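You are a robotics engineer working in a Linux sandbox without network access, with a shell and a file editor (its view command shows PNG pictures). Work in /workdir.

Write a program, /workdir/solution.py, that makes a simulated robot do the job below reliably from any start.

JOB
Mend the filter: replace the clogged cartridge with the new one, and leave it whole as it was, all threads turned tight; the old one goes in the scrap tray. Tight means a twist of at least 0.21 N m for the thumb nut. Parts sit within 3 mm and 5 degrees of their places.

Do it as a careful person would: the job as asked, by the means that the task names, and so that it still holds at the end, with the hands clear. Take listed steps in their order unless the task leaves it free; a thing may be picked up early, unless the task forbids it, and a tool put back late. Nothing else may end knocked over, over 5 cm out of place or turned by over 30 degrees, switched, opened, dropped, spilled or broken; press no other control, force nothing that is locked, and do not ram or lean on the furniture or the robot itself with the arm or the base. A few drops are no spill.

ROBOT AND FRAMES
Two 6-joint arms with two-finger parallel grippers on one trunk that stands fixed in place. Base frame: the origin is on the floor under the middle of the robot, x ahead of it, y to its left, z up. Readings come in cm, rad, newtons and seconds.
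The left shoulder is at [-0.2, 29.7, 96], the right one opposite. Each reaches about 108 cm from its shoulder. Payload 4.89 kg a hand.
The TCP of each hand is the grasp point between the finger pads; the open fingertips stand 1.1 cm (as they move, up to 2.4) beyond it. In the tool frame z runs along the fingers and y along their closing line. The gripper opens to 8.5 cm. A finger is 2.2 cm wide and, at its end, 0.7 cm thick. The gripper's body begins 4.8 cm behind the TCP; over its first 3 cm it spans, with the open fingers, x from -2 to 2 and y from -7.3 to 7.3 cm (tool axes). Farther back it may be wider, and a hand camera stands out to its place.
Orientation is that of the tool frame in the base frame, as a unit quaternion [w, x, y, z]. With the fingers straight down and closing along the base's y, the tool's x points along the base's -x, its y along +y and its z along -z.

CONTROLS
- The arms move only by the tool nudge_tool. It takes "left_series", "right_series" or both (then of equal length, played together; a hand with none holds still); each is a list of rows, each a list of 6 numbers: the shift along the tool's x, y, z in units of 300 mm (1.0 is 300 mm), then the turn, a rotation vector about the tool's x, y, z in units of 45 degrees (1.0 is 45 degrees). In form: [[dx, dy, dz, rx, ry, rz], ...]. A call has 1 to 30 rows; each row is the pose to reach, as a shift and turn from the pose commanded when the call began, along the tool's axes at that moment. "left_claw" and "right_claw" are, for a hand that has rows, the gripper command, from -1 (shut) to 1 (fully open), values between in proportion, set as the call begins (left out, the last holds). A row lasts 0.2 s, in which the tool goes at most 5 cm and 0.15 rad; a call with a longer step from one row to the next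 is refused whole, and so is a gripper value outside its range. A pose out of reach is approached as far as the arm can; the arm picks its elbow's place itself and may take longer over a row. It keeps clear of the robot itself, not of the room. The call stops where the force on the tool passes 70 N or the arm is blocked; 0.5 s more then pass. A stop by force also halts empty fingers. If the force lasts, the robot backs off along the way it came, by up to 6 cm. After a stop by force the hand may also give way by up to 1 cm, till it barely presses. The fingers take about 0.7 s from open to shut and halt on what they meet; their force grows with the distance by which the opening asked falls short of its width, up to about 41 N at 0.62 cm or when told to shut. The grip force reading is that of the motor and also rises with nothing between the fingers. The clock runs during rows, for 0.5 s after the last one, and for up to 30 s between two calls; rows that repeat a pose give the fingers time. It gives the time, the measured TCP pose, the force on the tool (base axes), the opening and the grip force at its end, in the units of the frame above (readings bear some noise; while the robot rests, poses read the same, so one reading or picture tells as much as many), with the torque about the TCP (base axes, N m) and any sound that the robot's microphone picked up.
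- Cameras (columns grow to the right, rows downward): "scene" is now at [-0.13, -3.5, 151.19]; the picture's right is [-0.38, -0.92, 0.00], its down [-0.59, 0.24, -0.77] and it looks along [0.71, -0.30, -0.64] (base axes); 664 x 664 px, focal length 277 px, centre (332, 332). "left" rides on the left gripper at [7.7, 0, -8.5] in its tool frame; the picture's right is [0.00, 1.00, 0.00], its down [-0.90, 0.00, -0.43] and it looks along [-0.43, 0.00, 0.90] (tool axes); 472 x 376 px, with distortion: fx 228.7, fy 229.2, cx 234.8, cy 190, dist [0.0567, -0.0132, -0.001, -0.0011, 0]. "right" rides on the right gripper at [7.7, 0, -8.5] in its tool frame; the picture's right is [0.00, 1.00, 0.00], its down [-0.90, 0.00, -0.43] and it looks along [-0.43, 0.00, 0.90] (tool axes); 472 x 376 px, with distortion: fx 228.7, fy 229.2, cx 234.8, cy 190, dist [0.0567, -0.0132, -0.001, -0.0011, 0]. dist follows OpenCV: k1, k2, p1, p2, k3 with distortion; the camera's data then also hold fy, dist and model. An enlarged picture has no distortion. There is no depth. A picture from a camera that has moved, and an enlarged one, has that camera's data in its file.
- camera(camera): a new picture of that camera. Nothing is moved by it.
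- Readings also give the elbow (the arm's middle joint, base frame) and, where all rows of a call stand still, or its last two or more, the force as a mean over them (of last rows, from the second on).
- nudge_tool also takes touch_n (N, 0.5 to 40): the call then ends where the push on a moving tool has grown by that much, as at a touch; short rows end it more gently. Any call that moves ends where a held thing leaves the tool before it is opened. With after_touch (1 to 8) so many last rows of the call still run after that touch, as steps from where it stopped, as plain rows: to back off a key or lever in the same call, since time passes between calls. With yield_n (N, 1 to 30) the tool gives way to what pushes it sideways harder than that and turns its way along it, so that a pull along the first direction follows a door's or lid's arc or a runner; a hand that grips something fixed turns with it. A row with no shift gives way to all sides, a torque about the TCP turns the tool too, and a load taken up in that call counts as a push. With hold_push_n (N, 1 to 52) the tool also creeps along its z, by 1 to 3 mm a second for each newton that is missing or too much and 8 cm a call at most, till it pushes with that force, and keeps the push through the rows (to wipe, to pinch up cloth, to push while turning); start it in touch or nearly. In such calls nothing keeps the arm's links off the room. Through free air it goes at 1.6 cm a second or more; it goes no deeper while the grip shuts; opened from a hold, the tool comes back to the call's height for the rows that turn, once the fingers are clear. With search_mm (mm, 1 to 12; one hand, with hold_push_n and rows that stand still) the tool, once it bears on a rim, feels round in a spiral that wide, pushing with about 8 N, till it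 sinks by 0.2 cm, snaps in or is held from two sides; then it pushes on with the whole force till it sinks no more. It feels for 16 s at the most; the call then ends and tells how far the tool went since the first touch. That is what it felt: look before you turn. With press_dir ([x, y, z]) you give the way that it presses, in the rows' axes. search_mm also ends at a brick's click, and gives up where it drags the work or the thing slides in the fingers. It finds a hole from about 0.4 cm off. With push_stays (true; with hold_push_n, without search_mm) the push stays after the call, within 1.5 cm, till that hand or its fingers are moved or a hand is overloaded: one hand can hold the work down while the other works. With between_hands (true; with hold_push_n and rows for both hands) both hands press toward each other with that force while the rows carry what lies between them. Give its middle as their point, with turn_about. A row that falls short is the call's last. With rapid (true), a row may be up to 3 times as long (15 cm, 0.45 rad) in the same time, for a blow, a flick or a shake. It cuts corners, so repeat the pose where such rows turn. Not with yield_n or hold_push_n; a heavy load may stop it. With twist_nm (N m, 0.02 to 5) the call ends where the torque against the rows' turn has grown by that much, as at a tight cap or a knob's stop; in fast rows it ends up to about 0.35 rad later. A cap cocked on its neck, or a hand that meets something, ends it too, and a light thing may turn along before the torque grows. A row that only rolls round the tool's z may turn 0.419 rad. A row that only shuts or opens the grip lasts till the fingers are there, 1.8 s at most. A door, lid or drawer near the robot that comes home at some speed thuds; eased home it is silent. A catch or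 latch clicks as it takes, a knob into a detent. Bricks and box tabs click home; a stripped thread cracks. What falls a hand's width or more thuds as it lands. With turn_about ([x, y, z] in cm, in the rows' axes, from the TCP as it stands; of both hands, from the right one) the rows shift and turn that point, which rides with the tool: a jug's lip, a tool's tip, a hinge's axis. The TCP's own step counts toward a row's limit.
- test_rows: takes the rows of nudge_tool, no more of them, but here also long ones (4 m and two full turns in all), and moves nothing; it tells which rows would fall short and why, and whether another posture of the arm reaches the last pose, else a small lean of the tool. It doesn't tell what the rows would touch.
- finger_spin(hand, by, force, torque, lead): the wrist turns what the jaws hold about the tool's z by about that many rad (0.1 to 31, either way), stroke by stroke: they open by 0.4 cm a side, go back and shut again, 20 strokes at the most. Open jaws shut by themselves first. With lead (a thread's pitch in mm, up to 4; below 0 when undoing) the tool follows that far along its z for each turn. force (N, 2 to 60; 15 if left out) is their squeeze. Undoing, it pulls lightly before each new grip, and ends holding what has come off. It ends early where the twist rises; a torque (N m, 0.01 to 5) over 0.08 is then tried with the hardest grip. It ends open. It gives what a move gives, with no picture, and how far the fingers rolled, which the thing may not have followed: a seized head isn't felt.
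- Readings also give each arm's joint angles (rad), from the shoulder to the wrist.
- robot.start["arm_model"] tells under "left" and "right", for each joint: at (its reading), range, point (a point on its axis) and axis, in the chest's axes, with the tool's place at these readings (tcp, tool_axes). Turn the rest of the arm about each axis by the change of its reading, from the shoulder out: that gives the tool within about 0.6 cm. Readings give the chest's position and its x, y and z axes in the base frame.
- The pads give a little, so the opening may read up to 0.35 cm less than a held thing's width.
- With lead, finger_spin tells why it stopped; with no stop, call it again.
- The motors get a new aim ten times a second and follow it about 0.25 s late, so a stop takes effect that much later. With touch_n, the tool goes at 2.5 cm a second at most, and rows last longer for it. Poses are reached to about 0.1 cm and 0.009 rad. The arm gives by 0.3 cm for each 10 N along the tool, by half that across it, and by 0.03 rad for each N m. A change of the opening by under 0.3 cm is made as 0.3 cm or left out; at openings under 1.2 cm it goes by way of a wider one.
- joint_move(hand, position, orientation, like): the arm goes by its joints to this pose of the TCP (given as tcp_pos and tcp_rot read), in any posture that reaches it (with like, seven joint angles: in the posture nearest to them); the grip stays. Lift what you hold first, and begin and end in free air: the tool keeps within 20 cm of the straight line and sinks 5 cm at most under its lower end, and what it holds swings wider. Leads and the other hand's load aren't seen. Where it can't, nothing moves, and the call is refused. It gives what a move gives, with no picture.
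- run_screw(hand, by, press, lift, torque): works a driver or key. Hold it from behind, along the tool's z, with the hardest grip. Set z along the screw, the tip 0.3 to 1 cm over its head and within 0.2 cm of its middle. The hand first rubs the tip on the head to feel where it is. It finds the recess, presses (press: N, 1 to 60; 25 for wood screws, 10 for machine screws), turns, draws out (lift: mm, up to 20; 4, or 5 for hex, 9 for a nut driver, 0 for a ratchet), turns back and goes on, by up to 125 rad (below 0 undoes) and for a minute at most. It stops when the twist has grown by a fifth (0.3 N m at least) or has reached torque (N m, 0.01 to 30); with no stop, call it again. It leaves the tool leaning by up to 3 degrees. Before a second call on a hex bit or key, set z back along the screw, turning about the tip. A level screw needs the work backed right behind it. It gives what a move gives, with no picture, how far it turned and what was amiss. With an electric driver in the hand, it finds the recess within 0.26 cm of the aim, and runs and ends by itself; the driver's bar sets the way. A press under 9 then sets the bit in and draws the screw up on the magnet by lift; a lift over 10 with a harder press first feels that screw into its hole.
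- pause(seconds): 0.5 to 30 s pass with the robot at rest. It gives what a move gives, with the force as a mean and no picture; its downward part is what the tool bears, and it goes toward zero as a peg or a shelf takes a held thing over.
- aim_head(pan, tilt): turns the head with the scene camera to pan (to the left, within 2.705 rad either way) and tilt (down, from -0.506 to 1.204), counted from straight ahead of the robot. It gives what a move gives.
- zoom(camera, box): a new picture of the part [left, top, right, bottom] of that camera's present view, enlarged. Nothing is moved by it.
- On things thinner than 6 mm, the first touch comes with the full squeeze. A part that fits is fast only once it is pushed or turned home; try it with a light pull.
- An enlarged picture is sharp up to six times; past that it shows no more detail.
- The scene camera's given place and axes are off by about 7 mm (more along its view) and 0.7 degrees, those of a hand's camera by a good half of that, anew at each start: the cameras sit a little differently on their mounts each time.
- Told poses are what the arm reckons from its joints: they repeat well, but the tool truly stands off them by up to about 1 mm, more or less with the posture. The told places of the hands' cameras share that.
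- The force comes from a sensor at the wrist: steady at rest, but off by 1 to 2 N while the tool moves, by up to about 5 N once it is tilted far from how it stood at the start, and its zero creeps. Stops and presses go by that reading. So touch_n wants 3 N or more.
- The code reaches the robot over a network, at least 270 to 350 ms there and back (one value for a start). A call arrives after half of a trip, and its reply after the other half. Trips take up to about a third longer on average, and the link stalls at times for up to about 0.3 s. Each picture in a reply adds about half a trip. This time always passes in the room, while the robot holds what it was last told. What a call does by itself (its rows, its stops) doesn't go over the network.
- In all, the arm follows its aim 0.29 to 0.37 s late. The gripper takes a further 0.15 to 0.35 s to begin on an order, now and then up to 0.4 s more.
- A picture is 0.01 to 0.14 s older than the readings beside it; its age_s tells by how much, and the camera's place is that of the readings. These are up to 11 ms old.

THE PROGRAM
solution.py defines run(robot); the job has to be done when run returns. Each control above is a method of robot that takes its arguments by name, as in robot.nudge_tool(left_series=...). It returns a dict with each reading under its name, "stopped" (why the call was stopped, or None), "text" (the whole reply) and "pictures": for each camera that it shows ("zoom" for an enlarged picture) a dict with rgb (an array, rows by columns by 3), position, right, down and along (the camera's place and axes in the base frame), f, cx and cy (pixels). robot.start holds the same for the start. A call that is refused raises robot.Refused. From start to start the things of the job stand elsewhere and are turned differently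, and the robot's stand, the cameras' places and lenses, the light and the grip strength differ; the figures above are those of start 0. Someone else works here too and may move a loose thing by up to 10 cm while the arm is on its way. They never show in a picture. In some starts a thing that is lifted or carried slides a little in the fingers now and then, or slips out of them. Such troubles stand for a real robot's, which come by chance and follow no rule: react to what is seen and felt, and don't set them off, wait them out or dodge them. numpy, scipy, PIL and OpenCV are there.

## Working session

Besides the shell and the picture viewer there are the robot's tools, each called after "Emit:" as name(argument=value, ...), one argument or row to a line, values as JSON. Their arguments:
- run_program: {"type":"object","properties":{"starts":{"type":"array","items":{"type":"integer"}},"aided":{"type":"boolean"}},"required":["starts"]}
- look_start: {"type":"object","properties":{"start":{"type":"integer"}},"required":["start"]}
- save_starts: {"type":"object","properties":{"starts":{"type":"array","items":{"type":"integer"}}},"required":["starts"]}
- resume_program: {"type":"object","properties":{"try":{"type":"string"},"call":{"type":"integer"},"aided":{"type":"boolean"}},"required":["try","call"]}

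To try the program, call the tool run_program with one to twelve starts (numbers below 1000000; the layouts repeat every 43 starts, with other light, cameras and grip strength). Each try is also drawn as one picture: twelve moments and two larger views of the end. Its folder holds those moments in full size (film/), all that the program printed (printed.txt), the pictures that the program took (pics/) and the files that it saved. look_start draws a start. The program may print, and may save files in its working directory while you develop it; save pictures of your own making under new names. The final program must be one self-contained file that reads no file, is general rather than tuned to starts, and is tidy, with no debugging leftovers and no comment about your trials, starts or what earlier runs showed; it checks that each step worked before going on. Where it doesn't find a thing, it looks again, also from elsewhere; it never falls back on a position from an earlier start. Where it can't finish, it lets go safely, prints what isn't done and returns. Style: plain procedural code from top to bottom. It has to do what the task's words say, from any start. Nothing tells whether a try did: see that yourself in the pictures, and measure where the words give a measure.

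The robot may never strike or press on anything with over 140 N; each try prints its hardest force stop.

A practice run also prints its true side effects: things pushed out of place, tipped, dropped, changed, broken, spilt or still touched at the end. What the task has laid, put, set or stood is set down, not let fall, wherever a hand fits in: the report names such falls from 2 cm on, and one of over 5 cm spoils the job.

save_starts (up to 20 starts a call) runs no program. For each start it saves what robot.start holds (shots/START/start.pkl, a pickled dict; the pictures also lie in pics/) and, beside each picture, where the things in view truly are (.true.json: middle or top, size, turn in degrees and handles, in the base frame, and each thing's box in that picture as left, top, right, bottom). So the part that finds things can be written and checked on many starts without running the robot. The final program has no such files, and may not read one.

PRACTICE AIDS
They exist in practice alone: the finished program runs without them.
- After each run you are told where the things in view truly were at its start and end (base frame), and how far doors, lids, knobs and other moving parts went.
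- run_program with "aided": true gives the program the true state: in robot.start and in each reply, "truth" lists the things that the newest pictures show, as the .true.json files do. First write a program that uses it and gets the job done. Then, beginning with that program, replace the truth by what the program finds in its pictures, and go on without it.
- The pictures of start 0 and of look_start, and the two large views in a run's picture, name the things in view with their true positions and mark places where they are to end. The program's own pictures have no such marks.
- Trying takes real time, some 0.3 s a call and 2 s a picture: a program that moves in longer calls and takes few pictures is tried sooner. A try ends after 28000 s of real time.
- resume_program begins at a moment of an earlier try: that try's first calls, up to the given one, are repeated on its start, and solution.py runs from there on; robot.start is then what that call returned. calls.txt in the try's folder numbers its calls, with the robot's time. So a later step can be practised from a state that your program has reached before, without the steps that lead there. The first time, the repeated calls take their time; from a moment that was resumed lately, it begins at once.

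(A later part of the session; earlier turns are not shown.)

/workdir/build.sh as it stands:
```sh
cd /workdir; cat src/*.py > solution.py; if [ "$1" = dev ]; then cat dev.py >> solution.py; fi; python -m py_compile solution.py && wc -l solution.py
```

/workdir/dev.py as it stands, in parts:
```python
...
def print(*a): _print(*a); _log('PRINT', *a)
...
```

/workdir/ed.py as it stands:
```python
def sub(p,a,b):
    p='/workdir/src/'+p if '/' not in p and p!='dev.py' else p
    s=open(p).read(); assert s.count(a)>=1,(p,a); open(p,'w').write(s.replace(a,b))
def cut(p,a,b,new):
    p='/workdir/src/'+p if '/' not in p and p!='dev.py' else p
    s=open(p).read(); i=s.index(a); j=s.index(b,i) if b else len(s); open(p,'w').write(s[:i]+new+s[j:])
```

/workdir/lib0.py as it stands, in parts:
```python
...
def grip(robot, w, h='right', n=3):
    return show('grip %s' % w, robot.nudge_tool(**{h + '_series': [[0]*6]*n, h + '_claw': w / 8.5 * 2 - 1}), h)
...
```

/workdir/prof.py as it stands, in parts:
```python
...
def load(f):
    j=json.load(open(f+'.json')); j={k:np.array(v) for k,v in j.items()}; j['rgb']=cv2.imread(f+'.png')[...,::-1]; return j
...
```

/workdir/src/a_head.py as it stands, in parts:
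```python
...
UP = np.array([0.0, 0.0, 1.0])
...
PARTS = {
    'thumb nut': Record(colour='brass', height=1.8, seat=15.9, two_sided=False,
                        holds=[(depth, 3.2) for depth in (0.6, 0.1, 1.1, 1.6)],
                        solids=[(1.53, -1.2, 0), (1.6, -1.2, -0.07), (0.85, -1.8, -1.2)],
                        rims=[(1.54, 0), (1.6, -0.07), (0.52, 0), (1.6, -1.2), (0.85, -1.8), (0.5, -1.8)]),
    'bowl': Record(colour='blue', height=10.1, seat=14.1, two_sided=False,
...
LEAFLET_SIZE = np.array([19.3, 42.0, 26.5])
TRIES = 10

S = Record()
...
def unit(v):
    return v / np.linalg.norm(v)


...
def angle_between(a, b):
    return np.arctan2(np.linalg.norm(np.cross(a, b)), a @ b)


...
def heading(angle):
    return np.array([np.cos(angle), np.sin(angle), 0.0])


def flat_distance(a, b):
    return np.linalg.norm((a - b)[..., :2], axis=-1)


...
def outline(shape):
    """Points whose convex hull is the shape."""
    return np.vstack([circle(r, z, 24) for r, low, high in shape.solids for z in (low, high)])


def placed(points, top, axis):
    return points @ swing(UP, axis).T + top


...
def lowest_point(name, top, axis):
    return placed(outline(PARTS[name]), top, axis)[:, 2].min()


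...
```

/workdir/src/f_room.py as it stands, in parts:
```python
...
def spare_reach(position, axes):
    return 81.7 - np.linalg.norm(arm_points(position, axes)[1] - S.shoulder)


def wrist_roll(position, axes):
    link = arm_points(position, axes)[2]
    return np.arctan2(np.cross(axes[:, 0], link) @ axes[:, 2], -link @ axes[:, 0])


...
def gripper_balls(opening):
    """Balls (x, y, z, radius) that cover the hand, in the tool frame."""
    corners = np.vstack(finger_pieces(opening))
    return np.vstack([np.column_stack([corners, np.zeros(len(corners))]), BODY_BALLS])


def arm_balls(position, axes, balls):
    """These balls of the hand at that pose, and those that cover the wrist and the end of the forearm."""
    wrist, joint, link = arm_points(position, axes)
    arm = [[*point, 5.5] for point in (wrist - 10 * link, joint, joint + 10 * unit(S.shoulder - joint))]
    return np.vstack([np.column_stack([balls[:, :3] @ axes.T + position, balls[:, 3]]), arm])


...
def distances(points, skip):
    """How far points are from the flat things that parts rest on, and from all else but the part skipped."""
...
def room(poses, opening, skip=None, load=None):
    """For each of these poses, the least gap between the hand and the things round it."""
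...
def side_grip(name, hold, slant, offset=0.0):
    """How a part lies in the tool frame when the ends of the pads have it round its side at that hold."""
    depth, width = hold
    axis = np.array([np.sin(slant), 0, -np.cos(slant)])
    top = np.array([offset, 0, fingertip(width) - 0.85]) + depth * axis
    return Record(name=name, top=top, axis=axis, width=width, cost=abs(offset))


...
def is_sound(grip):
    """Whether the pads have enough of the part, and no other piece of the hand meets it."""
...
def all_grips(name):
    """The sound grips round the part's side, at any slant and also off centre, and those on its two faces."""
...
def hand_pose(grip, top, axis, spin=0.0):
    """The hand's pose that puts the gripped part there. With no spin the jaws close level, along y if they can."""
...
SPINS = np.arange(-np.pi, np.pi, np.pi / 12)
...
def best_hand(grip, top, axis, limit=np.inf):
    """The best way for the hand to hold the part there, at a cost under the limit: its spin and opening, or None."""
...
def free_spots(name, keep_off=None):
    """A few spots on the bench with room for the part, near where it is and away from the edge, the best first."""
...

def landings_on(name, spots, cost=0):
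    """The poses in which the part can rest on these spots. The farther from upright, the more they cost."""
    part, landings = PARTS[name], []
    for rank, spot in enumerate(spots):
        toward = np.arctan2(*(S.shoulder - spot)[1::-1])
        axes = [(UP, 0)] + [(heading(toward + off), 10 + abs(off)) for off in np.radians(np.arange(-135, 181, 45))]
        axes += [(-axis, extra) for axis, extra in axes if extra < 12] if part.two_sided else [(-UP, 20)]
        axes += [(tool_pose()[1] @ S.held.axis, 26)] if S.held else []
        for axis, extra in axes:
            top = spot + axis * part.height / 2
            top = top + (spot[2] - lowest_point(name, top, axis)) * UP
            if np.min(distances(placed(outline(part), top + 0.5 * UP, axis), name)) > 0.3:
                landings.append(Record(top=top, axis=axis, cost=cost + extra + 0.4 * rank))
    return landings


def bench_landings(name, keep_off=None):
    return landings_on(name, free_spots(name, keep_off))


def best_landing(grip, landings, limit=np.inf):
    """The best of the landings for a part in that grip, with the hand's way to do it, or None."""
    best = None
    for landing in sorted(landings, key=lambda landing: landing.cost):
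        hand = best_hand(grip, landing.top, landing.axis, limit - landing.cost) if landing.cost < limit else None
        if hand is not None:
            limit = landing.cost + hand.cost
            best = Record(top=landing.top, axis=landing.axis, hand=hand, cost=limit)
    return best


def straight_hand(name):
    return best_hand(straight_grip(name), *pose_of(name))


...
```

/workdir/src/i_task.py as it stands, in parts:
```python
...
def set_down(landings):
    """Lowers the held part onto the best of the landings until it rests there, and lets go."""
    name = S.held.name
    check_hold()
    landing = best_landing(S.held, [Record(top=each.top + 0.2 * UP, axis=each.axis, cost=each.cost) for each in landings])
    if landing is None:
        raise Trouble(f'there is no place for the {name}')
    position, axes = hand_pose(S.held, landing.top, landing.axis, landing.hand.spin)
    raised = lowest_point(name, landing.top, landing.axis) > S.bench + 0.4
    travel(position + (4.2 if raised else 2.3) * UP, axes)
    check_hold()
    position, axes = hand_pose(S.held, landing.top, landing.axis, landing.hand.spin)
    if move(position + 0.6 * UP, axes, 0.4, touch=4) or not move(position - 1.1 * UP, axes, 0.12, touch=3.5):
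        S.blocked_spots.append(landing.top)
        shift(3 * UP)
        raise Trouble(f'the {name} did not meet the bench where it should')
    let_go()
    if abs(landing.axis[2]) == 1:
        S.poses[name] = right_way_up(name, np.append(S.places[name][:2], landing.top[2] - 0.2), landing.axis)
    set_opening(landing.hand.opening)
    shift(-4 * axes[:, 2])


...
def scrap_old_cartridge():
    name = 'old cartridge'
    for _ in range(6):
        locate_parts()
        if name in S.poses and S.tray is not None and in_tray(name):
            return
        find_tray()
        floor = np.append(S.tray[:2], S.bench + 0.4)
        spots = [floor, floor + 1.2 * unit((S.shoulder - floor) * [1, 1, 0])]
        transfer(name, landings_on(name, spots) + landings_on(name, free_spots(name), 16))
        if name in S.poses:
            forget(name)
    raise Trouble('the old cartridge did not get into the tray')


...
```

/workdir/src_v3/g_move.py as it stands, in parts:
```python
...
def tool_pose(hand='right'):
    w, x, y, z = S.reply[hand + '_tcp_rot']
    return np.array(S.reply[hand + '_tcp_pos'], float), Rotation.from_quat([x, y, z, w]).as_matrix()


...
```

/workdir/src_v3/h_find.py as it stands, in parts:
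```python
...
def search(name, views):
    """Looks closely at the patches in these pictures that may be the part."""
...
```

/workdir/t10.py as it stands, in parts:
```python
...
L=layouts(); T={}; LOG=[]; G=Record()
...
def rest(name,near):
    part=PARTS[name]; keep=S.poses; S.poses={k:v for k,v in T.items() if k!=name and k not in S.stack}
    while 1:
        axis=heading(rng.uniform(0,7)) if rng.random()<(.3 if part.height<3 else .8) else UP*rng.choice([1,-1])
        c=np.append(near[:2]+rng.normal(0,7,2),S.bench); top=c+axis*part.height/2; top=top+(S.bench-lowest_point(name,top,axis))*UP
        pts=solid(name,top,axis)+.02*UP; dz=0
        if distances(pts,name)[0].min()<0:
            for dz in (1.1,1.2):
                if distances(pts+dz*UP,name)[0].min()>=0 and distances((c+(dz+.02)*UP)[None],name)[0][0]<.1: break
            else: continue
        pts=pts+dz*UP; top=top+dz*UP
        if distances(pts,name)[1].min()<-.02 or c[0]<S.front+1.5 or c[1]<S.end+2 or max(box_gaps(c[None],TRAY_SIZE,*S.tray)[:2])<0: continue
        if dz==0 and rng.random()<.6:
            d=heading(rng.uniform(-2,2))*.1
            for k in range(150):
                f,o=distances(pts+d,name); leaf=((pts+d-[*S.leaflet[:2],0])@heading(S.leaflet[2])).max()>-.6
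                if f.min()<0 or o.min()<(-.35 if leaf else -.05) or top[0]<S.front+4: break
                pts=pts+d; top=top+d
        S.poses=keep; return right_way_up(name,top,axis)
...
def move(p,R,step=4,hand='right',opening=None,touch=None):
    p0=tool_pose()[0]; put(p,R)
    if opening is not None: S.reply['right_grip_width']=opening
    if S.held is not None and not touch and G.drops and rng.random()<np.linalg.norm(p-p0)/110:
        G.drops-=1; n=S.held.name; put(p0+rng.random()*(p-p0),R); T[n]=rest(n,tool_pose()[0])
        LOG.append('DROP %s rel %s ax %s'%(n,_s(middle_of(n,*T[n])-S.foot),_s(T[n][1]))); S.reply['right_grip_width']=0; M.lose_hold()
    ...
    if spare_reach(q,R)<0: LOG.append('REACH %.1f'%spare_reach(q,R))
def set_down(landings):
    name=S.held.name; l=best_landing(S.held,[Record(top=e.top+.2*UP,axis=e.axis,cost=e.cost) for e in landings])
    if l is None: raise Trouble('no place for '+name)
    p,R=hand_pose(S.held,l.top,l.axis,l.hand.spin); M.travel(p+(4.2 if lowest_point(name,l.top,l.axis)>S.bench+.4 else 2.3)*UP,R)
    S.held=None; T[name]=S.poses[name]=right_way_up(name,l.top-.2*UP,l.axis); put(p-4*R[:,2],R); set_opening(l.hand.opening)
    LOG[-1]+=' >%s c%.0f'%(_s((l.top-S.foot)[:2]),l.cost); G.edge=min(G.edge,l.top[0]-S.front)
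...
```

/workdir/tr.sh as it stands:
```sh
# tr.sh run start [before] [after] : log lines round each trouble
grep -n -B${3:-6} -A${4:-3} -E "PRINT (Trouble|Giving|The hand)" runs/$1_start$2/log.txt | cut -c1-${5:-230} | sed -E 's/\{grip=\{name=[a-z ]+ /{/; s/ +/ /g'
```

```bash
cd /workdir && cat > /tmp/g.py <<'E'
import sys; sys.path.insert(0,'/workdir'); sys.argv=['x']
from t10 import *
def why(s,name,rel,axis,stack=[]):
    for k,x in L[s].items(): setattr(S,k,x)
    S.held=None; S.poses={}; S.tries=0; S.blocked_spots=[]; S.random=np.random.default_rng(0); S.stack=stack; S.nut_rise=0
    axis=unit(np.array(axis,float)); top=S.foot+rel+axis*PARTS[name].height/2; S.poses[name]=(top,axis); rows=[]
    for g in all_grips(name):
        for sp in SPINS:
            p,R=hand_pose(g,top,axis,sp); lean=angle_between(R[:,2],-UP)
            if lean>1.45: continue
            reach=min(spare_reach(p+z*UP,R) for z in (-.5,4)); roll=abs(wrist_roll(p,R)); side=abs(R[:,2]@unit(np.cross(UP,p-S.shoulder)))
            if reach<-4: continue
            gap=min(room([(p,R)],g.width,name)[0],*room([(p,R),(p-4*R[:,2],R)],min(g.width+1.1,8.5),name))
            b=arm_balls(p,R,gripper_balls(g.width+1.1)); f,o=distances(b[:,:3],name); k=np.argmin(np.minimum(f*np.where(b[:,3]>0,1,3),o)-b[:,3])
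            rows.append((min(gap-.2,(reach-.6)/3,(2.9-roll)*3,(.8-side)*5,(1.2-lean)*5),'gap %.2f reach %.1f roll %.2f side %.2f lean %.2f slant %.0f ball %s'%(gap,reach,roll,side,lean,np.degrees(np.arctan2(g.axis[0],-g.axis[2])),np.append((b[k,:3]-p)@R,b[k,3]))))
    print(s,name,S.foot+rel,'dist %.0f'%flat_distance(top,S.shoulder),'leaf',S.leaflet,'tray',S.tray)
    for r in sorted(rows,reverse=True)[:3]: print('   ',r[1])
why(11,'thumb nut',[10.7,-2.9,1.6],[1,.1,0])
why(27,'old cartridge',[15.4,26,3.3],[0,0,1])
why(25,'new cartridge',[18.2,-48.4,2.4],[.8,.6,0])
why(33,'seal ring',[25.4,-36.7,.7],[0,0,1])
why(42,'old cartridge',[21.6,46.2,2.4],[.1,1,0])
why(22,'old cartridge',[22.8,44.8,2.4],[.3,-1,0])
why(2,'old cartridge',[10.1,56.5,2.4],[1,.3,0])
E
python /tmp/g.py; python - <<'E'
import pickle
d=pickle.load(open('/workdir/shots/0/start.pkl','rb')); print(d['arm_model']['right']['range'])
E
```

```text
11 thumb nut [ 88.23 -29.41  75.67] dist 84 leaf [ 88.89 -32.5   -0.06] tray [82.57  1.4   1.87]
    gap -0.03 reach 18.5 roll 0.12 side 0.02 lean 0.35 slant -110 ball [-1.1  -2.85  2.22  0.  ]
    gap -0.03 reach 14.3 roll 0.12 side 0.01 lean 0.17 slant -100 ball [-1.1  -2.85  2.22  0.  ]
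    gap -0.26 reach 14.5 roll 0.16 side 0.25 lean 0.31 slant -100 ball [-4.6 -0.  -9.7  3. ]
27 old cartridge [93.98 10.93 77.4 ] dist 103 leaf [ 91.42 -12.44  -0.01] tray [82.97  8.24  1.39]
    gap -0.76 reach -0.3 roll 2.64 side 0.63 lean 1.05 slant 60 ball [1.1  2.95 1.91 0.  ]
    gap -0.91 reach -0.0 roll 2.55 side 0.55 lean 0.87 slant 50 ball [1.1  2.95 1.91 0.  ]
    gap -0.91 reach -0.0 roll 0.59 side 0.55 lean 0.87 slant -50 ball [-1.1  -2.95  1.91  0.  ]
25 new cartridge [106.43 -82.79  76.49] dist 110 leaf [ 99.63 -18.29   0.03] tray [89.41 11.    2.03]
    gap -0.76 reach -2.9 roll 1.90 side 0.05 lean 0.62 slant 110 ball [-1.1  -3.65  1.91  0.  ]
    gap -0.76 reach -2.9 roll 1.24 side 0.05 lean 0.62 slant -110 ball [1.1  3.65 1.91 0.  ]
    gap -0.35 reach -2.9 roll 1.92 side 0.10 lean 0.55 slant 100 ball [-1.1  -3.65  1.91  0.  ]
33 seal ring [113.16 -62.1   74.69] dist 109 leaf [ 96.93 -29.82   0.01] tray [92.74  4.94  1.35]
    gap 0.63 reach -1.2 roll 3.10 side 0.06 lean 0.87 slant 50 ball [ 1.1  -3.15  2.12  0.  ]
    gap 0.63 reach -1.2 roll 2.89 side 0.14 lean 0.87 slant 50 ball [-1.1  -2.45  2.12  0.  ]
    gap -0.54 reach -1.0 roll 2.94 side 0.16 lean 1.05 slant 60 ball [ -9.8   -1.99 -24.2    5.5 ]
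42 old cartridge [103.04  21.78  76.45] dist 118 leaf [ 93.13 -15.49   0.06] tray [89.68 15.8   1.56]
22 old cartridge [100.43  21.94  76.43] dist 113 leaf [ 87.86 -23.83   0.  ] tray [77.15 11.12  2.09]
2 old cartridge [94.05 26.13 76.44] dist 114 leaf [ 92.59 -30.34   0.01] tray [86.19  3.68  1.2 ]
    gap 0.77 reach -1.3 roll 2.78 side 0.13 lean 0.90 slant 140 ball [-1.1   3.65  1.91  0.  ]
    gap -0.27 reach -1.3 roll 0.37 side 0.13 lean 0.90 slant -140 ball [ 9.1  0.  -8.8  2.2]
    gap -0.27 reach -1.4 roll 2.78 side 0.20 lean 1.07 slant 150 ball [ -4.61  16.   -22.67   5.5 ]
[[-2.96706, 2.96706], [-1.65806, 1.95477], [0.0, 0.0], [0.03491, 2.86234], [-1.15192, 4.76475], [-2.96706, 2.96706], [-3.05433, 3.05433]]
```

```bash
cd /workdir && cat > slips.py <<'E'
# where parts came to rest after slips (from dev logs)
import re,glob,sys,numpy as np
for d in sorted(sum((glob.glob(a) for a in sys.argv[1:]),[])):
    try: ls=open(d+'/log.txt').read().split('\n')
    except: continue
    st=[l for l in ls if ' state {' in l]; front=float(re.search(r"'front': '([-\d.]+)",st[0]).group(1)) if st else 0
    for i,l in enumerate(ls):
        m=re.search(r'Trouble: the (.*) slipped',l)
        if not m: continue
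        name=m.group(1); p=[re.search(r'\[ ?([-\d.]+) +([-\d.]+) +([-\d.]+) *\] F',x) for x in ls[max(0,i-3):i]]; p=[x for x in p if x]
        p=np.array(p[-1].groups(),float) if p else np.zeros(3); out='not found'
        for x in ls[i+1:i+60]:
            if 'seat_error '+name in x and 'None' not in x: out='on rod'; break
            q=re.search(r'part views \[.*?\] '+name+r' \[(.*?)\] \[(.*?)\]',x)
            if q:
                c,a=[np.array(g.split(),float) for g in q.groups()]; out='d %5.1f %5.1f z %.1f axis z %5.2f  edge %.0f'%(*(c-p)[:2],c[2]-74,a[2],c[0]-front); break
        print(d[5:],'%-14s'%name,'tcp z %4.1f edge %2.0f'%(p[2]-74,p[0]-front),out,'DEV' if any('DEVDROP' in x for x in ls[i-3:i]) else '')
E
python slips.py 'runs/02[3-8]_*'
```

```text
023_start2 thumb nut      tcp z 17.5 edge 13 not found 
023_start42 seal ring      tcp z  7.0 edge  7 not found 
023_start5 bowl           tcp z 15.4 edge 19 on rod 
023_start9 seal ring      tcp z 11.4 edge 13 not found 
023_start9 new cartridge  tcp z  9.5 edge 13 not found 
023_start9 new cartridge  tcp z 24.6 edge 14 not found 
024_start11 new cartridge  tcp z -74.0 edge -66 d  77.5 -43.6 z 3.3 axis z  1.00  edge 12 DEV
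024_start11 thumb nut      tcp z -74.0 edge -66 d  80.7  -6.9 z 0.9 axis z -1.00  edge 15 DEV
024_start12 bowl           tcp z -74.0 edge -71 d  94.9 -45.8 z 3.2 axis z  0.00  edge 24 DEV
024_start12 bowl           tcp z -74.0 edge -71 d 106.4 -47.5 z 3.0 axis z  0.02  edge 36 DEV
024_start12 new cartridge  tcp z -74.0 edge -71 d  80.2 -55.5 z 2.4 axis z  0.00  edge 9 DEV
024_start12 seal ring      tcp z -74.0 edge -71 d  82.6 -23.5 z 0.8 axis z  1.00  edge 12 DEV
024_start7 thumb nut      tcp z -74.0 edge -76 d  88.0 -27.5 z 0.9 axis z  1.00  edge 12 DEV
024_start7 bowl           tcp z -74.0 edge -76 d  94.0 -16.2 z 5.1 axis z -0.80  edge 18 DEV
024_start8 bowl           tcp z -74.0 edge -66 d  78.0 -26.8 z 10.4 axis z -0.95  edge 12 DEV
024_start8 bowl           tcp z -74.0 edge -66 d  74.6 -19.5 z 5.1 axis z  1.00  edge 9 DEV
024_start8 old cartridge  tcp z -74.0 edge -66 d  87.1 -10.4 z 2.3 axis z  0.00  edge 21 DEV
024_start8 seal ring      tcp z -74.0 edge -66 d  77.5 -14.9 z 1.9 axis z  0.52  edge 12 DEV
027_start105 bowl           tcp z 13.9 edge 12 d   0.0  -0.1 z 5.2 axis z  1.00  edge 12 
027_start105 seal ring      tcp z  5.2 edge  7 d   0.0  -0.0 z 0.8 axis z  1.00  edge 7 
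027_start107 bowl           tcp z 21.1 edge 17 d   2.8  -3.5 z 5.2 axis z  1.00  edge 20 
027_start107 bowl           tcp z 15.9 edge 13 d   4.2  -6.9 z 3.4 axis z  0.01  edge 17 
027_start108 seal ring      tcp z 15.1 edge 21 d   0.2  -0.1 z 0.8 axis z  1.00  edge 22 
027_start109 new cartridge  tcp z 15.6 edge 12 d   0.5  -4.4 z 3.3 axis z  1.00  edge 13 
027_start109 thumb nut      tcp z 19.8 edge 11 d   8.7 -22.7 z 1.0 axis z -1.00  edge 20 
027_start109 thumb nut      tcp z  5.2 edge 15 d   1.2   4.4 z 1.0 axis z -1.00  edge 16 
027_start109 thumb nut      tcp z  4.4 edge 13 d  -1.5   0.4 z 1.0 axis z  1.00  edge 11 
028_start113 thumb nut      tcp z 20.0 edge 11 d  -5.5   4.2 z 1.7 axis z -0.01  edge 5 
028_start116 bowl           tcp z 23.7 edge 11 d   0.1   0.1 z 12.2 axis z  0.99  edge 11 
028_start118 thumb nut      tcp z 20.0 edge 14 d   8.6   0.1 z 1.0 axis z  1.00  edge 22 
```

```bash
cd /workdir && python - <<'E'
from ed import *
cut('f_room.py','def landings_on','def bench_landings','''def landings_on(name, spots, cost=0):
    """Poses just over these spots in which the part can rest. The farther from upright, the more they cost."""
    part, landings = PARTS[name], []
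    for rank, spot in enumerate(spots):
        toward = np.arctan2(*(S.shoulder - spot)[1::-1])
        axes = [(UP, 0)] + [(heading(toward + off), 10 + abs(off)) for off in np.radians(np.arange(-150, 181, 30))]
        axes += [(-axis, extra) for axis, extra in axes if extra < 11.7] if part.two_sided else [(-UP, 24)]
        axes += [(tool_pose()[1] @ S.held.axis, 30)] if S.held else []
        for axis, extra in axes:
            top = spot + axis * part.height / 2
            top = top + (spot[2] + HOVER - lowest_point(name, top, axis)) * UP
            if np.min(distances(placed(outline(part), top + 0.3 * UP, axis), name)) > 0.3:
                landings.append(Record(top=top, axis=axis, cost=cost + extra + 0.4 * rank, checked=abs(axis[2]) == 1))
    return landings


''')
cut('f_room.py','def best_landing','def straight_hand','''def can_stand_up(name, top, axis):
    """Whether the hand can take the lying part at a slant at which it can also stand it on the bench."""
    slants = (40, -40, 50, -50) + (130, -130, 140, -140) * PARTS[name].two_sided
    grips = (side_grip(name, hold, np.radians(slant)) for hold in PARTS[name].holds for slant in slants)
    return any(best_hand(grip, top, axis) and is_sound(grip) for grip in grips)


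def best_landing(grip, landings, limit=np.inf):
    """The best of the landings for a part in that grip, with the hand's way to do it, or None."""
    best = None
    for landing in sorted(landings, key=lambda landing: landing.cost):
        hand = best_hand(grip, landing.top, landing.axis, limit - landing.cost) if landing.cost < limit else None
        if hand is not None and not landing.checked:
            landing.checked = True
            landing.cost += 0 if can_stand_up(grip.name, landing.top - HOVER * UP, landing.axis) else 8
        if hand is not None and landing.cost + hand.cost < limit:
            limit = landing.cost + hand.cost
            best = Record(top=landing.top, axis=landing.axis, hand=hand, cost=limit)
    return best


''')
sub('a_head.py','TRIES = 10\n','HOVER = 0.2\nTRIES = 10\n')
sub('i_task.py','''best_landing(S.held, [Record(top=each.top + 0.2 * UP, axis=each.axis, cost=each.cost) for each in landings])''','best_landing(S.held, landings)')
sub('i_task.py','landing.top[2] - 0.2)','landing.top[2] - HOVER)')
sub('i_task.py','landings_on(name, free_spots(name), 16)','landings_on(name, free_spots(name), 22)')
sub('/workdir/t10.py','[Record(top=e.top+.2*UP,axis=e.axis,cost=e.cost) for e in landings]','landings')
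sub('/workdir/t10.py','rng.normal(0,7,2)','rng.normal(0,1+.35*max(0,near[2]-S.bench-part.height)+(k:=k+.02),2)')
sub('/workdir/t10.py','    while 1:\n        axis=heading','    k=0\n    while 1:\n        axis=heading')
sub('/workdir/t10.py','for k in range(150):','for _ in range(int(rng.uniform(30,150))):')
sub('/workdir/t10.py','rng.random()<.6:','rng.random()<.4:')
sub('/workdir/t10.py','np.linalg.norm(p-p0)/110','np.linalg.norm(p-p0)/(60 if max(p[2],p0[2])>S.bench+PARTS[S.held.name].height+10 else 250)')
E
cat > mc.sh <<'E'
# mc.sh first count drops : two workers, prints the odd cases
cd /workdir; (timeout 570 python t10.py $1 $2 $3 > /tmp/a.txt &  timeout 570 python t10.py $(($1+$2)) $2 $3 > /tmp/b.txt; wait)
cat /tmp/a.txt /tmp/b.txt | awk '{n++; d+=$7; f+=($3!="ok")}END{print n" runs, "d" drops, "f" failed"}'; cat /tmp/a.txt /tmp/b.txt | grep -E "TROUBLE|REACH|takes (1[6-9]|[2-9][0-9])" | cut -c1-200
E
cat > mv.sh <<'E'
cd /workdir; d=$1; shift; for s in "$@"; do python t10.py $s 1 $d v | uniq | grep -v "slipped" | awk 'NR==1{print $1,$2,$3;next}/DROP/{f=1}f{printf "%s;",$0}END{print ""}' | tr -s ' ' | cut -c1-700 > /tmp/o$s.txt & [ $(jobs -r | wc -l) -ge 2 ] && wait -n; done; wait; for s in "$@"; do cat /tmp/o$s.txt; done
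E
sh mc.sh 300 50 3
```

```text
98 runs, 240 drops, 1 failed
351 L10 FAILED takes 10 drops 3 edge 7 98s leaf 11.0 ['TROUBLE the hand cannot get at the thumb nut', 'FAIL the hand cannot get at the thumb nut']
```

```bash
cd /workdir && bash mv.sh 3 351; sh build.sh dev
```

```text
351 L10 FAILED
 DROP bowl rel [ 1.4 15.5 3.2] ax [0.9 0.3 0. ]; take bow -100 >[-4.5 13. ] c11; take bow 50 >[-1. 15.2] c1; take sea 0 >[ 5. -8.8] c0; take old -30; DROP old cartridge rel [ 4.4 25.1 3.3] ax [0. 0. 1.]; take old -20 >[ 0.5 34.2] c0; take new 0 rod; take sea 0 rod; take bow 0 rod; take thu 0; DROP thumb nut rel [ 10.6 -12.6 1.6] ax [-0.9 0.4 0. ]; TROUBLE the hand cannot get at the thumb nut; FAIL the hand cannot get at the thumb nut;
1769 solution.py
```

Emit:
run_program(
  starts=[117,118,124,125,126,127,128,129,130,131,132,133],
  aided=true,
)

```text
start 117: the program ran to its end; ended at 715 s after 331 calls; force stops 0; side effects: none; picture: runs/029_start117/film.png
truly, at the start (base frame, cm): filter base middle [90.2, -31.4, 81.7], turned -68.0 degrees; new cartridge middle [88.1, -46.4, 78.5], turned -152.0 degrees; seal ring middle [90.2, -31.4, 85.3], turned -68.0 degrees; filter bowl middle [90.2, -31.4, 83.0], turned -68.0 degrees; thumb nut middle [90.2, -31.4, 89.0], turned -68.0 degrees; clogged cartridge middle [90.2, -31.4, 81.3], turned -68.0 degrees; scrap tray top [90.4, 15.5, 74.4], turned -107.0 degrees
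truly, at the end (base frame, cm): filter base middle [90.1, -31.4, 81.7], turned -68.0 degrees; new cartridge middle [90.2, -31.4, 81.3], turned -165.0 degrees; seal ring middle [90.2, -31.4, 85.3], turned -54.0 degrees; filter bowl middle [90.2, -31.4, 83.0], turned -70.0 degrees; thumb nut middle [90.1, -31.4, 89.0], turned -163.0 degrees; clogged cartridge middle [90.8, 15.8, 77.7], turned -38.0 degrees; scrap tray top [90.4, 15.5, 74.4], turned -107.0 degrees; cartridge board middle [90.8, -48.6, 75.0], turned -81.0 degrees
Trouble: the new cartridge stopped 0.3 cm over its seat; trying again.
Trouble: the new cartridge has slid in the fingers; trying again.
The thumb nut is tight at 0.27 N m.
The filter is mended.

start 118: the program ran to its end; ended at 746 s after 323 calls; force stops 0; side effects: none; picture: runs/029_start118/film.png
truly, at the start (base frame, cm): filter base middle [82.2, -27.6, 81.7], turned -53.0 degrees; new cartridge middle [90.4, -53.3, 76.3], turned -75.0 degrees; filter bowl middle [82.2, -27.6, 83.0], turned -53.0 degrees; thumb nut middle [82.2, -27.6, 89.0], turned -53.0 degrees; clogged cartridge middle [82.2, -27.6, 81.3], turned -53.0 degrees; scrap tray top [83.2, -2.1, 74.4], turned -64.0 degrees
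truly, at the end (base frame, cm): filter base middle [82.2, -27.6, 81.7], turned -53.0 degrees; new cartridge middle [82.2, -27.7, 81.3], turned 105.0 degrees; filter bowl middle [82.2, -27.7, 83.0], turned -52.0 degrees; thumb nut middle [82.2, -27.6, 89.0], turned 177.0 degrees; clogged cartridge middle [83.3, -2.1, 77.7], turned -32.0 degrees; scrap tray top [83.2, -2.1, 74.4], turned -64.0 degrees; cartridge board middle [82.4, -59.3, 75.0], turned -66.0 degrees; spares carton middle [107.8, -27.8, 118.5], turned -94.0 degrees
Trouble: the new cartridge is no longer where it was; trying again.
The thumb nut is tight at 0.32 N m.
The filter is mended.

start 124: the program ran to its end; ended at 660 s after 287 calls; force stops 0; side effects: none; picture: runs/029_start124/film.png
truly, at the start (base frame, cm): filter base middle [81.7, -10.1, 81.7], turned -64.0 degrees; new cartridge middle [85.2, -49.4, 78.5], turned -22.0 degrees; filter bowl middle [81.7, -10.1, 83.0], turned -64.0 degrees; thumb nut middle [81.7, -10.1, 89.0], turned -64.0 degrees; clogged cartridge middle [81.7, -10.1, 81.3], turned -64.0 degrees; scrap tray top [80.0, 7.9, 74.4], turned -96.0 degrees; scrap tray middle [80.0, 7.9, 75.7], turned -96.0 degrees
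truly, at the end (base frame, cm): filter base middle [81.7, -10.1, 81.7], turned -64.0 degrees; new cartridge middle [81.7, -10.1, 81.3], turned -7.0 degrees; filter bowl middle [81.7, -10.2, 83.0], turned -78.0 degrees; thumb nut middle [81.7, -10.1, 89.0], turned -175.0 degrees; clogged cartridge middle [80.3, 7.9, 77.7], turned -48.0 degrees; scrap tray top [80.0, 7.9, 74.4], turned -96.0 degrees; spares carton middle [107.8, -17.8, 118.5], turned -94.0 degrees
The thumb nut is tight at 0.27 N m.
The filter is mended.

start 125: the program ran to its end; ended at 655 s after 301 calls; force stops 0; side effects: none; picture: runs/029_start125/film.png
truly, at the start (base frame, cm): filter base middle [90.4, -39.0, 81.7], turned -91.0 degrees; new cartridge middle [79.8, -57.3, 76.3], turned 105.0 degrees; seal ring middle [90.4, -39.0, 85.3], turned -91.0 degrees; filter bowl middle [90.4, -39.0, 83.0], turned -91.0 degrees; thumb nut middle [90.4, -39.0, 89.0], turned -91.0 degrees; clogged cartridge middle [90.4, -39.0, 81.3], turned -91.0 degrees; scrap tray top [87.6, 0.2, 74.4], turned -81.0 degrees
truly, at the end (base frame, cm): filter base middle [90.4, -39.1, 81.7], turned -91.0 degrees; new cartridge middle [90.4, -39.0, 81.3], turned -120.0 degrees; filter bowl middle [90.4, -39.1, 83.0], turned -92.0 degrees; thumb nut middle [90.4, -39.1, 89.0], turned 172.0 degrees; clogged cartridge middle [87.8, 0.2, 77.7], turned -76.0 degrees; scrap tray top [87.6, 0.2, 74.4], turned -81.0 degrees; cartridge board middle [89.7, -52.8, 75.0], turned -86.0 degrees
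The thumb nut is tight at 0.33 N m.
The filter is mended.

start 126: the program ran to its end; ended at 912 s after 421 calls; force stops 0; side effects: none; picture: runs/029_start126/film.png
truly, at the start (base frame, cm): filter base middle [87.5, -21.0, 81.7], turned -124.0 degrees; new cartridge middle [80.2, -54.5, 77.8], turned -30.0 degrees; filter bowl middle [87.5, -21.0, 83.0], turned -124.0 degrees; thumb nut middle [87.5, -21.0, 89.0], turned -124.0 degrees; clogged cartridge middle [87.5, -21.0, 81.3], turned -124.0 degrees; scrap tray top [89.6, 9.4, 74.4], turned -91.0 degrees
truly, at the end (base frame, cm): filter base middle [87.5, -21.0, 81.7], turned -124.0 degrees; new cartridge middle [87.5, -20.9, 81.3], turned -15.0 degrees; filter bowl middle [87.5, -21.0, 83.0], turned -124.0 degrees; thumb nut middle [87.5, -21.0, 89.0], turned -75.0 degrees; clogged cartridge middle [90.0, 9.7, 77.7], turned -94.0 degrees; scrap tray top [89.6, 9.4, 74.4], turned -91.0 degrees; cartridge board middle [89.1, -50.1, 75.0], turned -102.0 degrees; spares carton middle [112.8, -22.8, 118.5], turned -94.0 degrees
Trouble: the thumb nut slipped out of the fingers; trying again.
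Trouble: the thumb nut did not meet the bench where it should; trying again.
Trouble: the thumb nut did not meet the bench where it should; trying again.
Trouble: the thumb nut did not meet the bench where it should; trying again.
Trouble: the thumb nut did not meet the bench where it should; trying again.
Trouble: the thumb nut did not meet the bench where it should; trying again.
Trouble: the thumb nut slipped out of the fingers; trying again.
The thumb nut is tight at 0.46 N m.
The filter is mended.

start 127: the program ran to its end; ended at 674 s after 307 calls; force stops 0; side effects: none; picture: runs/029_start127/film.png
truly, at the start (base frame, cm): filter base middle [82.3, -31.2, 81.7], turned -55.0 degrees; new cartridge middle [81.2, -57.3, 76.3], turned -26.0 degrees; seal ring middle [82.3, -31.2, 85.3], turned -55.0 degrees; filter bowl middle [82.3, -31.2, 83.0], turned -55.0 degrees; thumb nut middle [82.3, -31.2, 89.0], turned -55.0 degrees; clogged cartridge middle [82.3, -31.2, 81.3], turned -55.0 degrees; scrap tray top [81.1, 4.8, 74.4], turned -84.0 degrees
truly, at the end (base frame, cm): filter base middle [82.3, -31.2, 81.7], turned -55.0 degrees; new cartridge middle [82.3, -31.2, 81.3], turned -105.0 degrees; seal ring middle [82.4, -31.2, 85.3], turned -54.0 degrees; filter bowl middle [82.4, -31.2, 83.0], turned -54.0 degrees; thumb nut middle [82.3, -31.2, 89.0], turned -160.0 degrees; clogged cartridge middle [81.3, 4.8, 77.7], turned -25.0 degrees; scrap tray top [81.1, 4.8, 74.4], turned -84.0 degrees; cartridge board middle [88.0, -49.6, 75.0], turned -120.0 degrees
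The thumb nut is tight at 0.31 N m.
The filter is mended.

start 128: the program ran to its end; ended at 816 s after 368 calls; force stops 0; side effects: none; picture: runs/029_start128/film.png
truly, at the start (base frame, cm): filter base middle [81.5, -24.5, 81.7], turned -112.0 degrees; new cartridge middle [88.8, -36.4, 76.4], turned 3.0 degrees; seal ring middle [81.5, -24.5, 85.3], turned -112.0 degrees; filter bowl middle [81.5, -24.5, 83.0], turned -112.0 degrees; thumb nut middle [81.5, -24.5, 89.0], turned -112.0 degrees; clogged cartridge middle [81.5, -24.5, 81.3], turned -112.0 degrees; scrap tray top [89.3, 15.5, 74.4], turned -89.0 degrees; cartridge board middle [82.0, -48.1, 75.0], turned -79.0 degrees
truly, at the end (base frame, cm): filter base middle [81.5, -24.5, 81.7], turned -112.0 degrees; new cartridge middle [81.5, -24.5, 81.3], turned -177.0 degrees; seal ring middle [81.4, -24.5, 85.3], turned -139.0 degrees; filter bowl middle [81.5, -24.6, 83.0], turned -97.0 degrees; thumb nut middle [81.5, -24.5, 89.0], turned 141.0 degrees; clogged cartridge middle [89.8, 15.7, 77.7], turned -81.0 degrees; scrap tray top [89.3, 15.5, 74.4], turned -89.0 degrees; cartridge board middle [82.0, -48.1, 75.0], turned -79.0 degrees
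Trouble: the old cartridge slipped out of the fingers; trying again.
Trouble: the new cartridge slipped out of the fingers; trying again.
Trouble: the bowl is no longer where it was; trying again.
The thumb nut is tight at 0.28 N m.
The filter is mended.

start 129: the program ran to its end; ended at 657 s after 296 calls; force stops 0; side effects: none; picture: runs/029_start129/film.png
truly, at the start (base frame, cm): filter base middle [79.9, -26.8, 81.7], turned -105.0 degrees; new cartridge middle [78.1, -55.9, 78.5], turned 3.0 degrees; seal ring middle [79.9, -26.8, 85.3], turned -105.0 degrees; filter bowl middle [79.9, -26.8, 83.0], turned -105.0 degrees; thumb nut middle [79.9, -26.8, 89.0], turned -105.0 degrees; clogged cartridge middle [79.9, -26.8, 81.3], turned -105.0 degrees; scrap tray top [85.3, 4.5, 74.4], turned -110.0 degrees; scrap tray middle [85.3, 4.5, 75.7], turned -110.0 degrees
truly, at the end (base frame, cm): filter base middle [79.9, -26.7, 81.7], turned -105.0 degrees; new cartridge middle [79.9, -26.7, 81.3], turned 18.0 degrees; seal ring middle [79.9, -26.7, 85.3], turned -105.0 degrees; filter bowl middle [79.8, -26.7, 83.0], turned -105.0 degrees; thumb nut middle [79.9, -26.7, 89.0], turned 159.0 degrees; clogged cartridge middle [85.5, 4.7, 77.7], turned -90.0 degrees; scrap tray top [85.3, 4.5, 74.4], turned -110.0 degrees; cartridge board middle [73.9, -57.4, 75.0], turned -91.0 degrees; spares carton middle [102.8, -27.8, 118.5], turned -94.0 degrees
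The thumb nut is tight at 0.28 N m.
The filter is mended.

start 130: the program ran to its end; ended at 664 s after 294 calls; force stops 0; side effects: none; picture: runs/029_start130/film.png
truly, at the start (base frame, cm): filter base middle [81.9, -18.5, 81.7], turned -96.0 degrees; new cartridge middle [79.6, -51.1, 78.5], turned 127.0 degrees; filter bowl middle [81.9, -18.5, 83.0], turned -96.0 degrees; thumb nut middle [81.9, -18.5, 89.0], turned -96.0 degrees; clogged cartridge middle [81.9, -18.5, 81.3], turned -96.0 degrees; scrap tray top [87.1, 14.1, 74.4], turned -100.0 degrees; cartridge board middle [83.6, -48.0, 75.0], turned -88.0 degrees
truly, at the end (base frame, cm): filter base middle [81.8, -18.4, 81.7], turned -96.0 degrees; new cartridge middle [81.8, -18.5, 81.3], turned 142.0 degrees; filter bowl middle [81.8, -18.5, 83.0], turned -112.0 degrees; thumb nut middle [81.8, -18.4, 89.0], turned 155.0 degrees; clogged cartridge middle [87.4, 14.1, 77.7], turned -75.0 degrees; scrap tray top [87.1, 14.1, 74.4], turned -100.0 degrees; cartridge board middle [83.6, -48.0, 75.0], turned -88.0 degrees
Trouble: the seal ring is no longer where it was; trying again.
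The thumb nut is tight at 0.29 N m.
The filter is mended.

start 131: the program ran to its end; ended at 693 s after 315 calls; force stops 0; side effects: none; picture: runs/029_start131/film.png
truly, at the start (base frame, cm): filter base middle [84.0, -30.3, 81.7], turned -104.0 degrees; new cartridge middle [82.5, -63.8, 76.3], turned 20.0 degrees; seal ring middle [84.0, -30.3, 85.3], turned -104.0 degrees; filter bowl middle [84.0, -30.3, 83.0], turned -104.0 degrees; thumb nut middle [84.0, -30.3, 89.0], turned -104.0 degrees; clogged cartridge middle [84.0, -30.3, 81.3], turned -104.0 degrees; scrap tray top [85.9, 3.7, 74.4], turned -112.0 degrees
truly, at the end (base frame, cm): filter base middle [84.0, -30.3, 81.7], turned -104.0 degrees; new cartridge middle [84.0, -30.3, 81.3], turned -150.0 degrees; filter bowl middle [83.9, -30.3, 83.0], turned -104.0 degrees; thumb nut middle [84.0, -30.3, 89.0], turned 160.0 degrees; clogged cartridge middle [86.2, 3.8, 77.7], turned -89.0 degrees; scrap tray top [85.9, 3.7, 74.4], turned -112.0 degrees; cartridge board middle [82.1, -53.4, 75.0], turned -79.0 degrees
Trouble: the new cartridge is no longer where it was; trying again.
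The thumb nut is tight at 0.31 N m.
The filter is mended.

start 132: the program ran to its end; ended at 626 s after 272 calls; force stops 0; side effects: none; picture: runs/029_start132/film.png
truly, at the start (base frame, cm): filter base middle [85.7, -26.2, 81.7], turned -94.0 degrees; new cartridge middle [86.7, -52.4, 77.8], turned 111.0 degrees; seal ring middle [85.7, -26.2, 85.3], turned -94.0 degrees; filter bowl middle [85.7, -26.2, 83.0], turned -94.0 degrees; thumb nut middle [85.7, -26.2, 89.0], turned -94.0 degrees; clogged cartridge middle [85.7, -26.2, 81.3], turned -94.0 degrees; scrap tray top [85.8, 10.6, 74.4], turned -63.0 degrees
truly, at the end (base frame, cm): filter base middle [85.7, -26.2, 81.7], turned -94.0 degrees; new cartridge middle [85.7, -26.2, 81.3], turned 103.0 degrees; seal ring middle [85.7, -26.2, 85.3], turned -94.0 degrees; filter bowl middle [85.7, -26.2, 83.0], turned -98.0 degrees; thumb nut middle [85.7, -26.2, 89.0], turned 161.0 degrees; clogged cartridge middle [86.0, 10.6, 77.7], turned -64.0 degrees; scrap tray top [85.8, 10.6, 74.4], turned -63.0 degrees; cartridge board middle [82.4, -43.3, 75.0], turned -114.0 degrees
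The thumb nut is tight at 0.40 N m.
The filter is mended.

start 133: the program ran to its end; ended at 636 s after 286 calls; force stops 0; side effects: none; picture: runs/029_start133/film.png
truly, at the start (base frame, cm): filter base middle [83.4, -18.2, 81.7], turned -102.0 degrees; new cartridge middle [83.1, -48.1, 78.5], turned -111.0 degrees; filter bowl middle [83.4, -18.2, 83.0], turned -102.0 degrees; thumb nut middle [83.4, -18.2, 89.0], turned -102.0 degrees; clogged cartridge middle [83.4, -18.2, 81.3], turned -102.0 degrees; scrap tray top [81.4, 11.1, 74.4], turned -88.0 degrees; scrap tray middle [81.4, 11.1, 75.7], turned -88.0 degrees
truly, at the end (base frame, cm): filter base middle [83.4, -18.2, 81.7], turned -102.0 degrees; new cartridge middle [83.4, -18.2, 81.3], turned -96.0 degrees; filter bowl middle [83.4, -18.2, 83.0], turned -117.0 degrees; thumb nut middle [83.4, -18.2, 89.0], turned 144.0 degrees; clogged cartridge middle [81.5, 11.0, 77.7], turned -87.0 degrees; scrap tray top [81.4, 11.1, 74.4], turned -88.0 degrees; cartridge board middle [87.2, -44.7, 75.0], turned -113.0 degrees; spares carton middle [107.8, -17.8, 118.5], turned -94.0 degrees
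The thumb nut is tight at 0.30 N m.
The filter is mended.
```

```bash
cd /workdir && sh tr.sh 029 117 14 6 210 | head -48
```

```text
102- 352.3 filter view34 True [ 90.21 -31.37 74.07] d [ 0.08 -0.01] share 0.79 true [90.2, -31.4, 81.7] tilt 0
103- 352.3 hold view35 new cartridge [0.02 0.03 0.61] d [0.02 0.03 0.12] tilt [0.22 0.19] d0.3 share 0.70 w 4.68 [ 90.12 -40.4 94.36] true [90.1, -40.5, 94.3] tilt 0
104- 352.3 carry [ 90.23 -31.4 98.08] [-0. 0. -1.]
105- 355.7 hold view36 new cartridge [0.04 0.04 0.62] d [0.03 0.01 0.01] tilt [0.08 0.38] d0.2 share 0.69 w 4.68 [ 90.19 -31.32 94.23] true [90.2, -31.4, 94.2] tilt 0
106- 358.1 send 5 {'touch_n': 5} [ 90.25 -31.39 97.44] F [ 0.02 0.07 -0.38] Tz 0.01 w 4.68 
107- 359.8 send 4 {'touch_n': 5} [ 90.25 -31.44 96.91] F [ 0.02 0.25 -0.55] Tz 0.03 w 4.68 
108- 365.4 send 22 {'touch_n': 5} [ 90.27 -31.46 86.39] F [-2.56 -0.14 3.52] Tz 0.01 w 4.64 ['stopped in row 22 the force on the tool changed by as much a']
109- 365.4 carry [ 90.23 -31.46 86.39] [-0.01 0.01 -1. ]
110- 369.8 send 17 {'touch_n': 4} [ 90.27 -31.41 85.63] F [ 0.3 -0.1 0.3] Tz 0.02 w 4.64 ['stopped in row 10 the force on the tool changed by as much a']
111- 369.8 carry [ 90.27 -31.41 85.63] [-0.01 0.01 -1. ]
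112- 373.1 send 10 {'touch_n': 7} [ 90.27 -31.4 85.63] F [-0.1 -0.2 0.4] Tz 0.02 w 4.64 ['stopped in row 5 the force on the tool changed by as much as']
113- 373.1 carry [ 90.27 -31.4 85.63] [-0.01 0.01 -1. ]
114- 376.8 send 10 {'touch_n': 10} [ 90.28 -31.38 85.63] F [0.4 0.2 0.9] Tz 0.03 w 4.64 ['stopped in row 7 the force on the tool changed by as much as']
115- 383.1 send 22 {'touch_n': 15} [ 90.26 -31.44 98.03] F [ 0.13 -0.16 -1.23] Tz 0.0 w 4.64 
116: 383.1 PRINT Trouble: the new cartridge stopped 0.3 cm over its seat; trying again.
117- 383.1 > back_off
118- 383.1 > mount new cartridge
119- 383.1 > stand_ready new cartridge
120- 383.1 > transfer new cartridge [44]
121- 383.1 > set_down [44]
122- 383.1 hold view37 new cartridge [0.01 0.04 1.48] d [-0.03 0. 0.86] tilt [0.33 0.08] d0.4 share 0.69 w 4.64 [ 90.23 -31.38 93.25] true [90.2, -31.4, 93.2] tilt 0
--
124- 385.8 carry [85.56 -7.01 98.65] [-0. 0. -1.]
125- 389.1 carry [88.31 -5.81 84.65] [-0. 0. -1.]
126- 391.6 hold view38 new cartridge [0.07 0.06 1.5 ] d [0.06 0.02 0.02] tilt [0.31 0.07] d0.0 share 0.72 w 4.64 [88.27 -5.71 79.85] true [88.2, -5.8, 79.8] tilt 0
127- 394.4 send 7 {'touch_n': 4} [88.32 -5.82 83.04] F [-0.11 0.04 -0.45] Tz 0.02 w 4.64 
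128- 397.4 send 17 {'touch_n': 3.5} [88.29 -5.91 82.11] F [0.2 0.4 0.8] Tz 0.02 w 4.64 ['stopped in row 11 the force on the tool changed by as much a']
129- 403.3 > take {top=[0. 0. 0.49] axis=[ 0. 0. -1.] width=4.80 cost=0.00} spin=0.00 opening=7.00 cost=0.38}
130- 409.2 send 10 {'touch_n': 6} [88.26 -5.8 82.03] F [0.23 0.26 0.33] Tz 0.02 w 7.08 
131- 410.9 send 4 {'touch_n': 6} [88.25 -5.79 81.12] F [0.12 0.04 0.19] Tz 0.03 w 7.08 
132- 413.0 > lift {name=new cartridge top=[0. 0. 0.49] axis=[ 0. 0. -1.] width=4.80 cost=0.00} 2.50
133- 415.5 send 8 {'touch_n': 12} [88.27 -5.8 83.62] F [ 0.15 0.27 -0.76] Tz 0.0 w 4.64 
134- 415.5 > lower_onto_rod
135- 415.5 carry [ 90.21 -22.37 98.26] [ 0. 0. -1.]
136- 418.7 filter view40 True [ 90.21 -31.3 74.07] d [0. 0.07] share 0.74 true [90.2, -31.4, 81.7] tilt 0
137- 418.7 hold view41 new cartridge [-0.19 0.05 1.91] d [-0.19 0.05 1.42] tilt [2.65 0. ] d2.6 share 0.38 w 4.64 [ 90.51 -22.34 93.03] true [90.2, -22.3, 93.2] tilt 1
138: 418.7 PRINT Trouble: the new cartridge has slid in the fingers; trying again.
139- 418.7 > back_off
140- 418.7 > mount new cartridge
141- 418.7 > stand_ready new cartridge
142- 418.7 > transfer new cartridge [44]
143- 418.7 > set_down [44]
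144- 418.7 hold view42 new cartridge [-0.05 0.08 1.68] d [ 0.14 0.03 -0.23] tilt [-0.21 -1. ] d3.0 share 0.63 w 4.64 [ 90.21 -22.26 93.26] true [90.2, -22.3, 93.2] tilt 1
```

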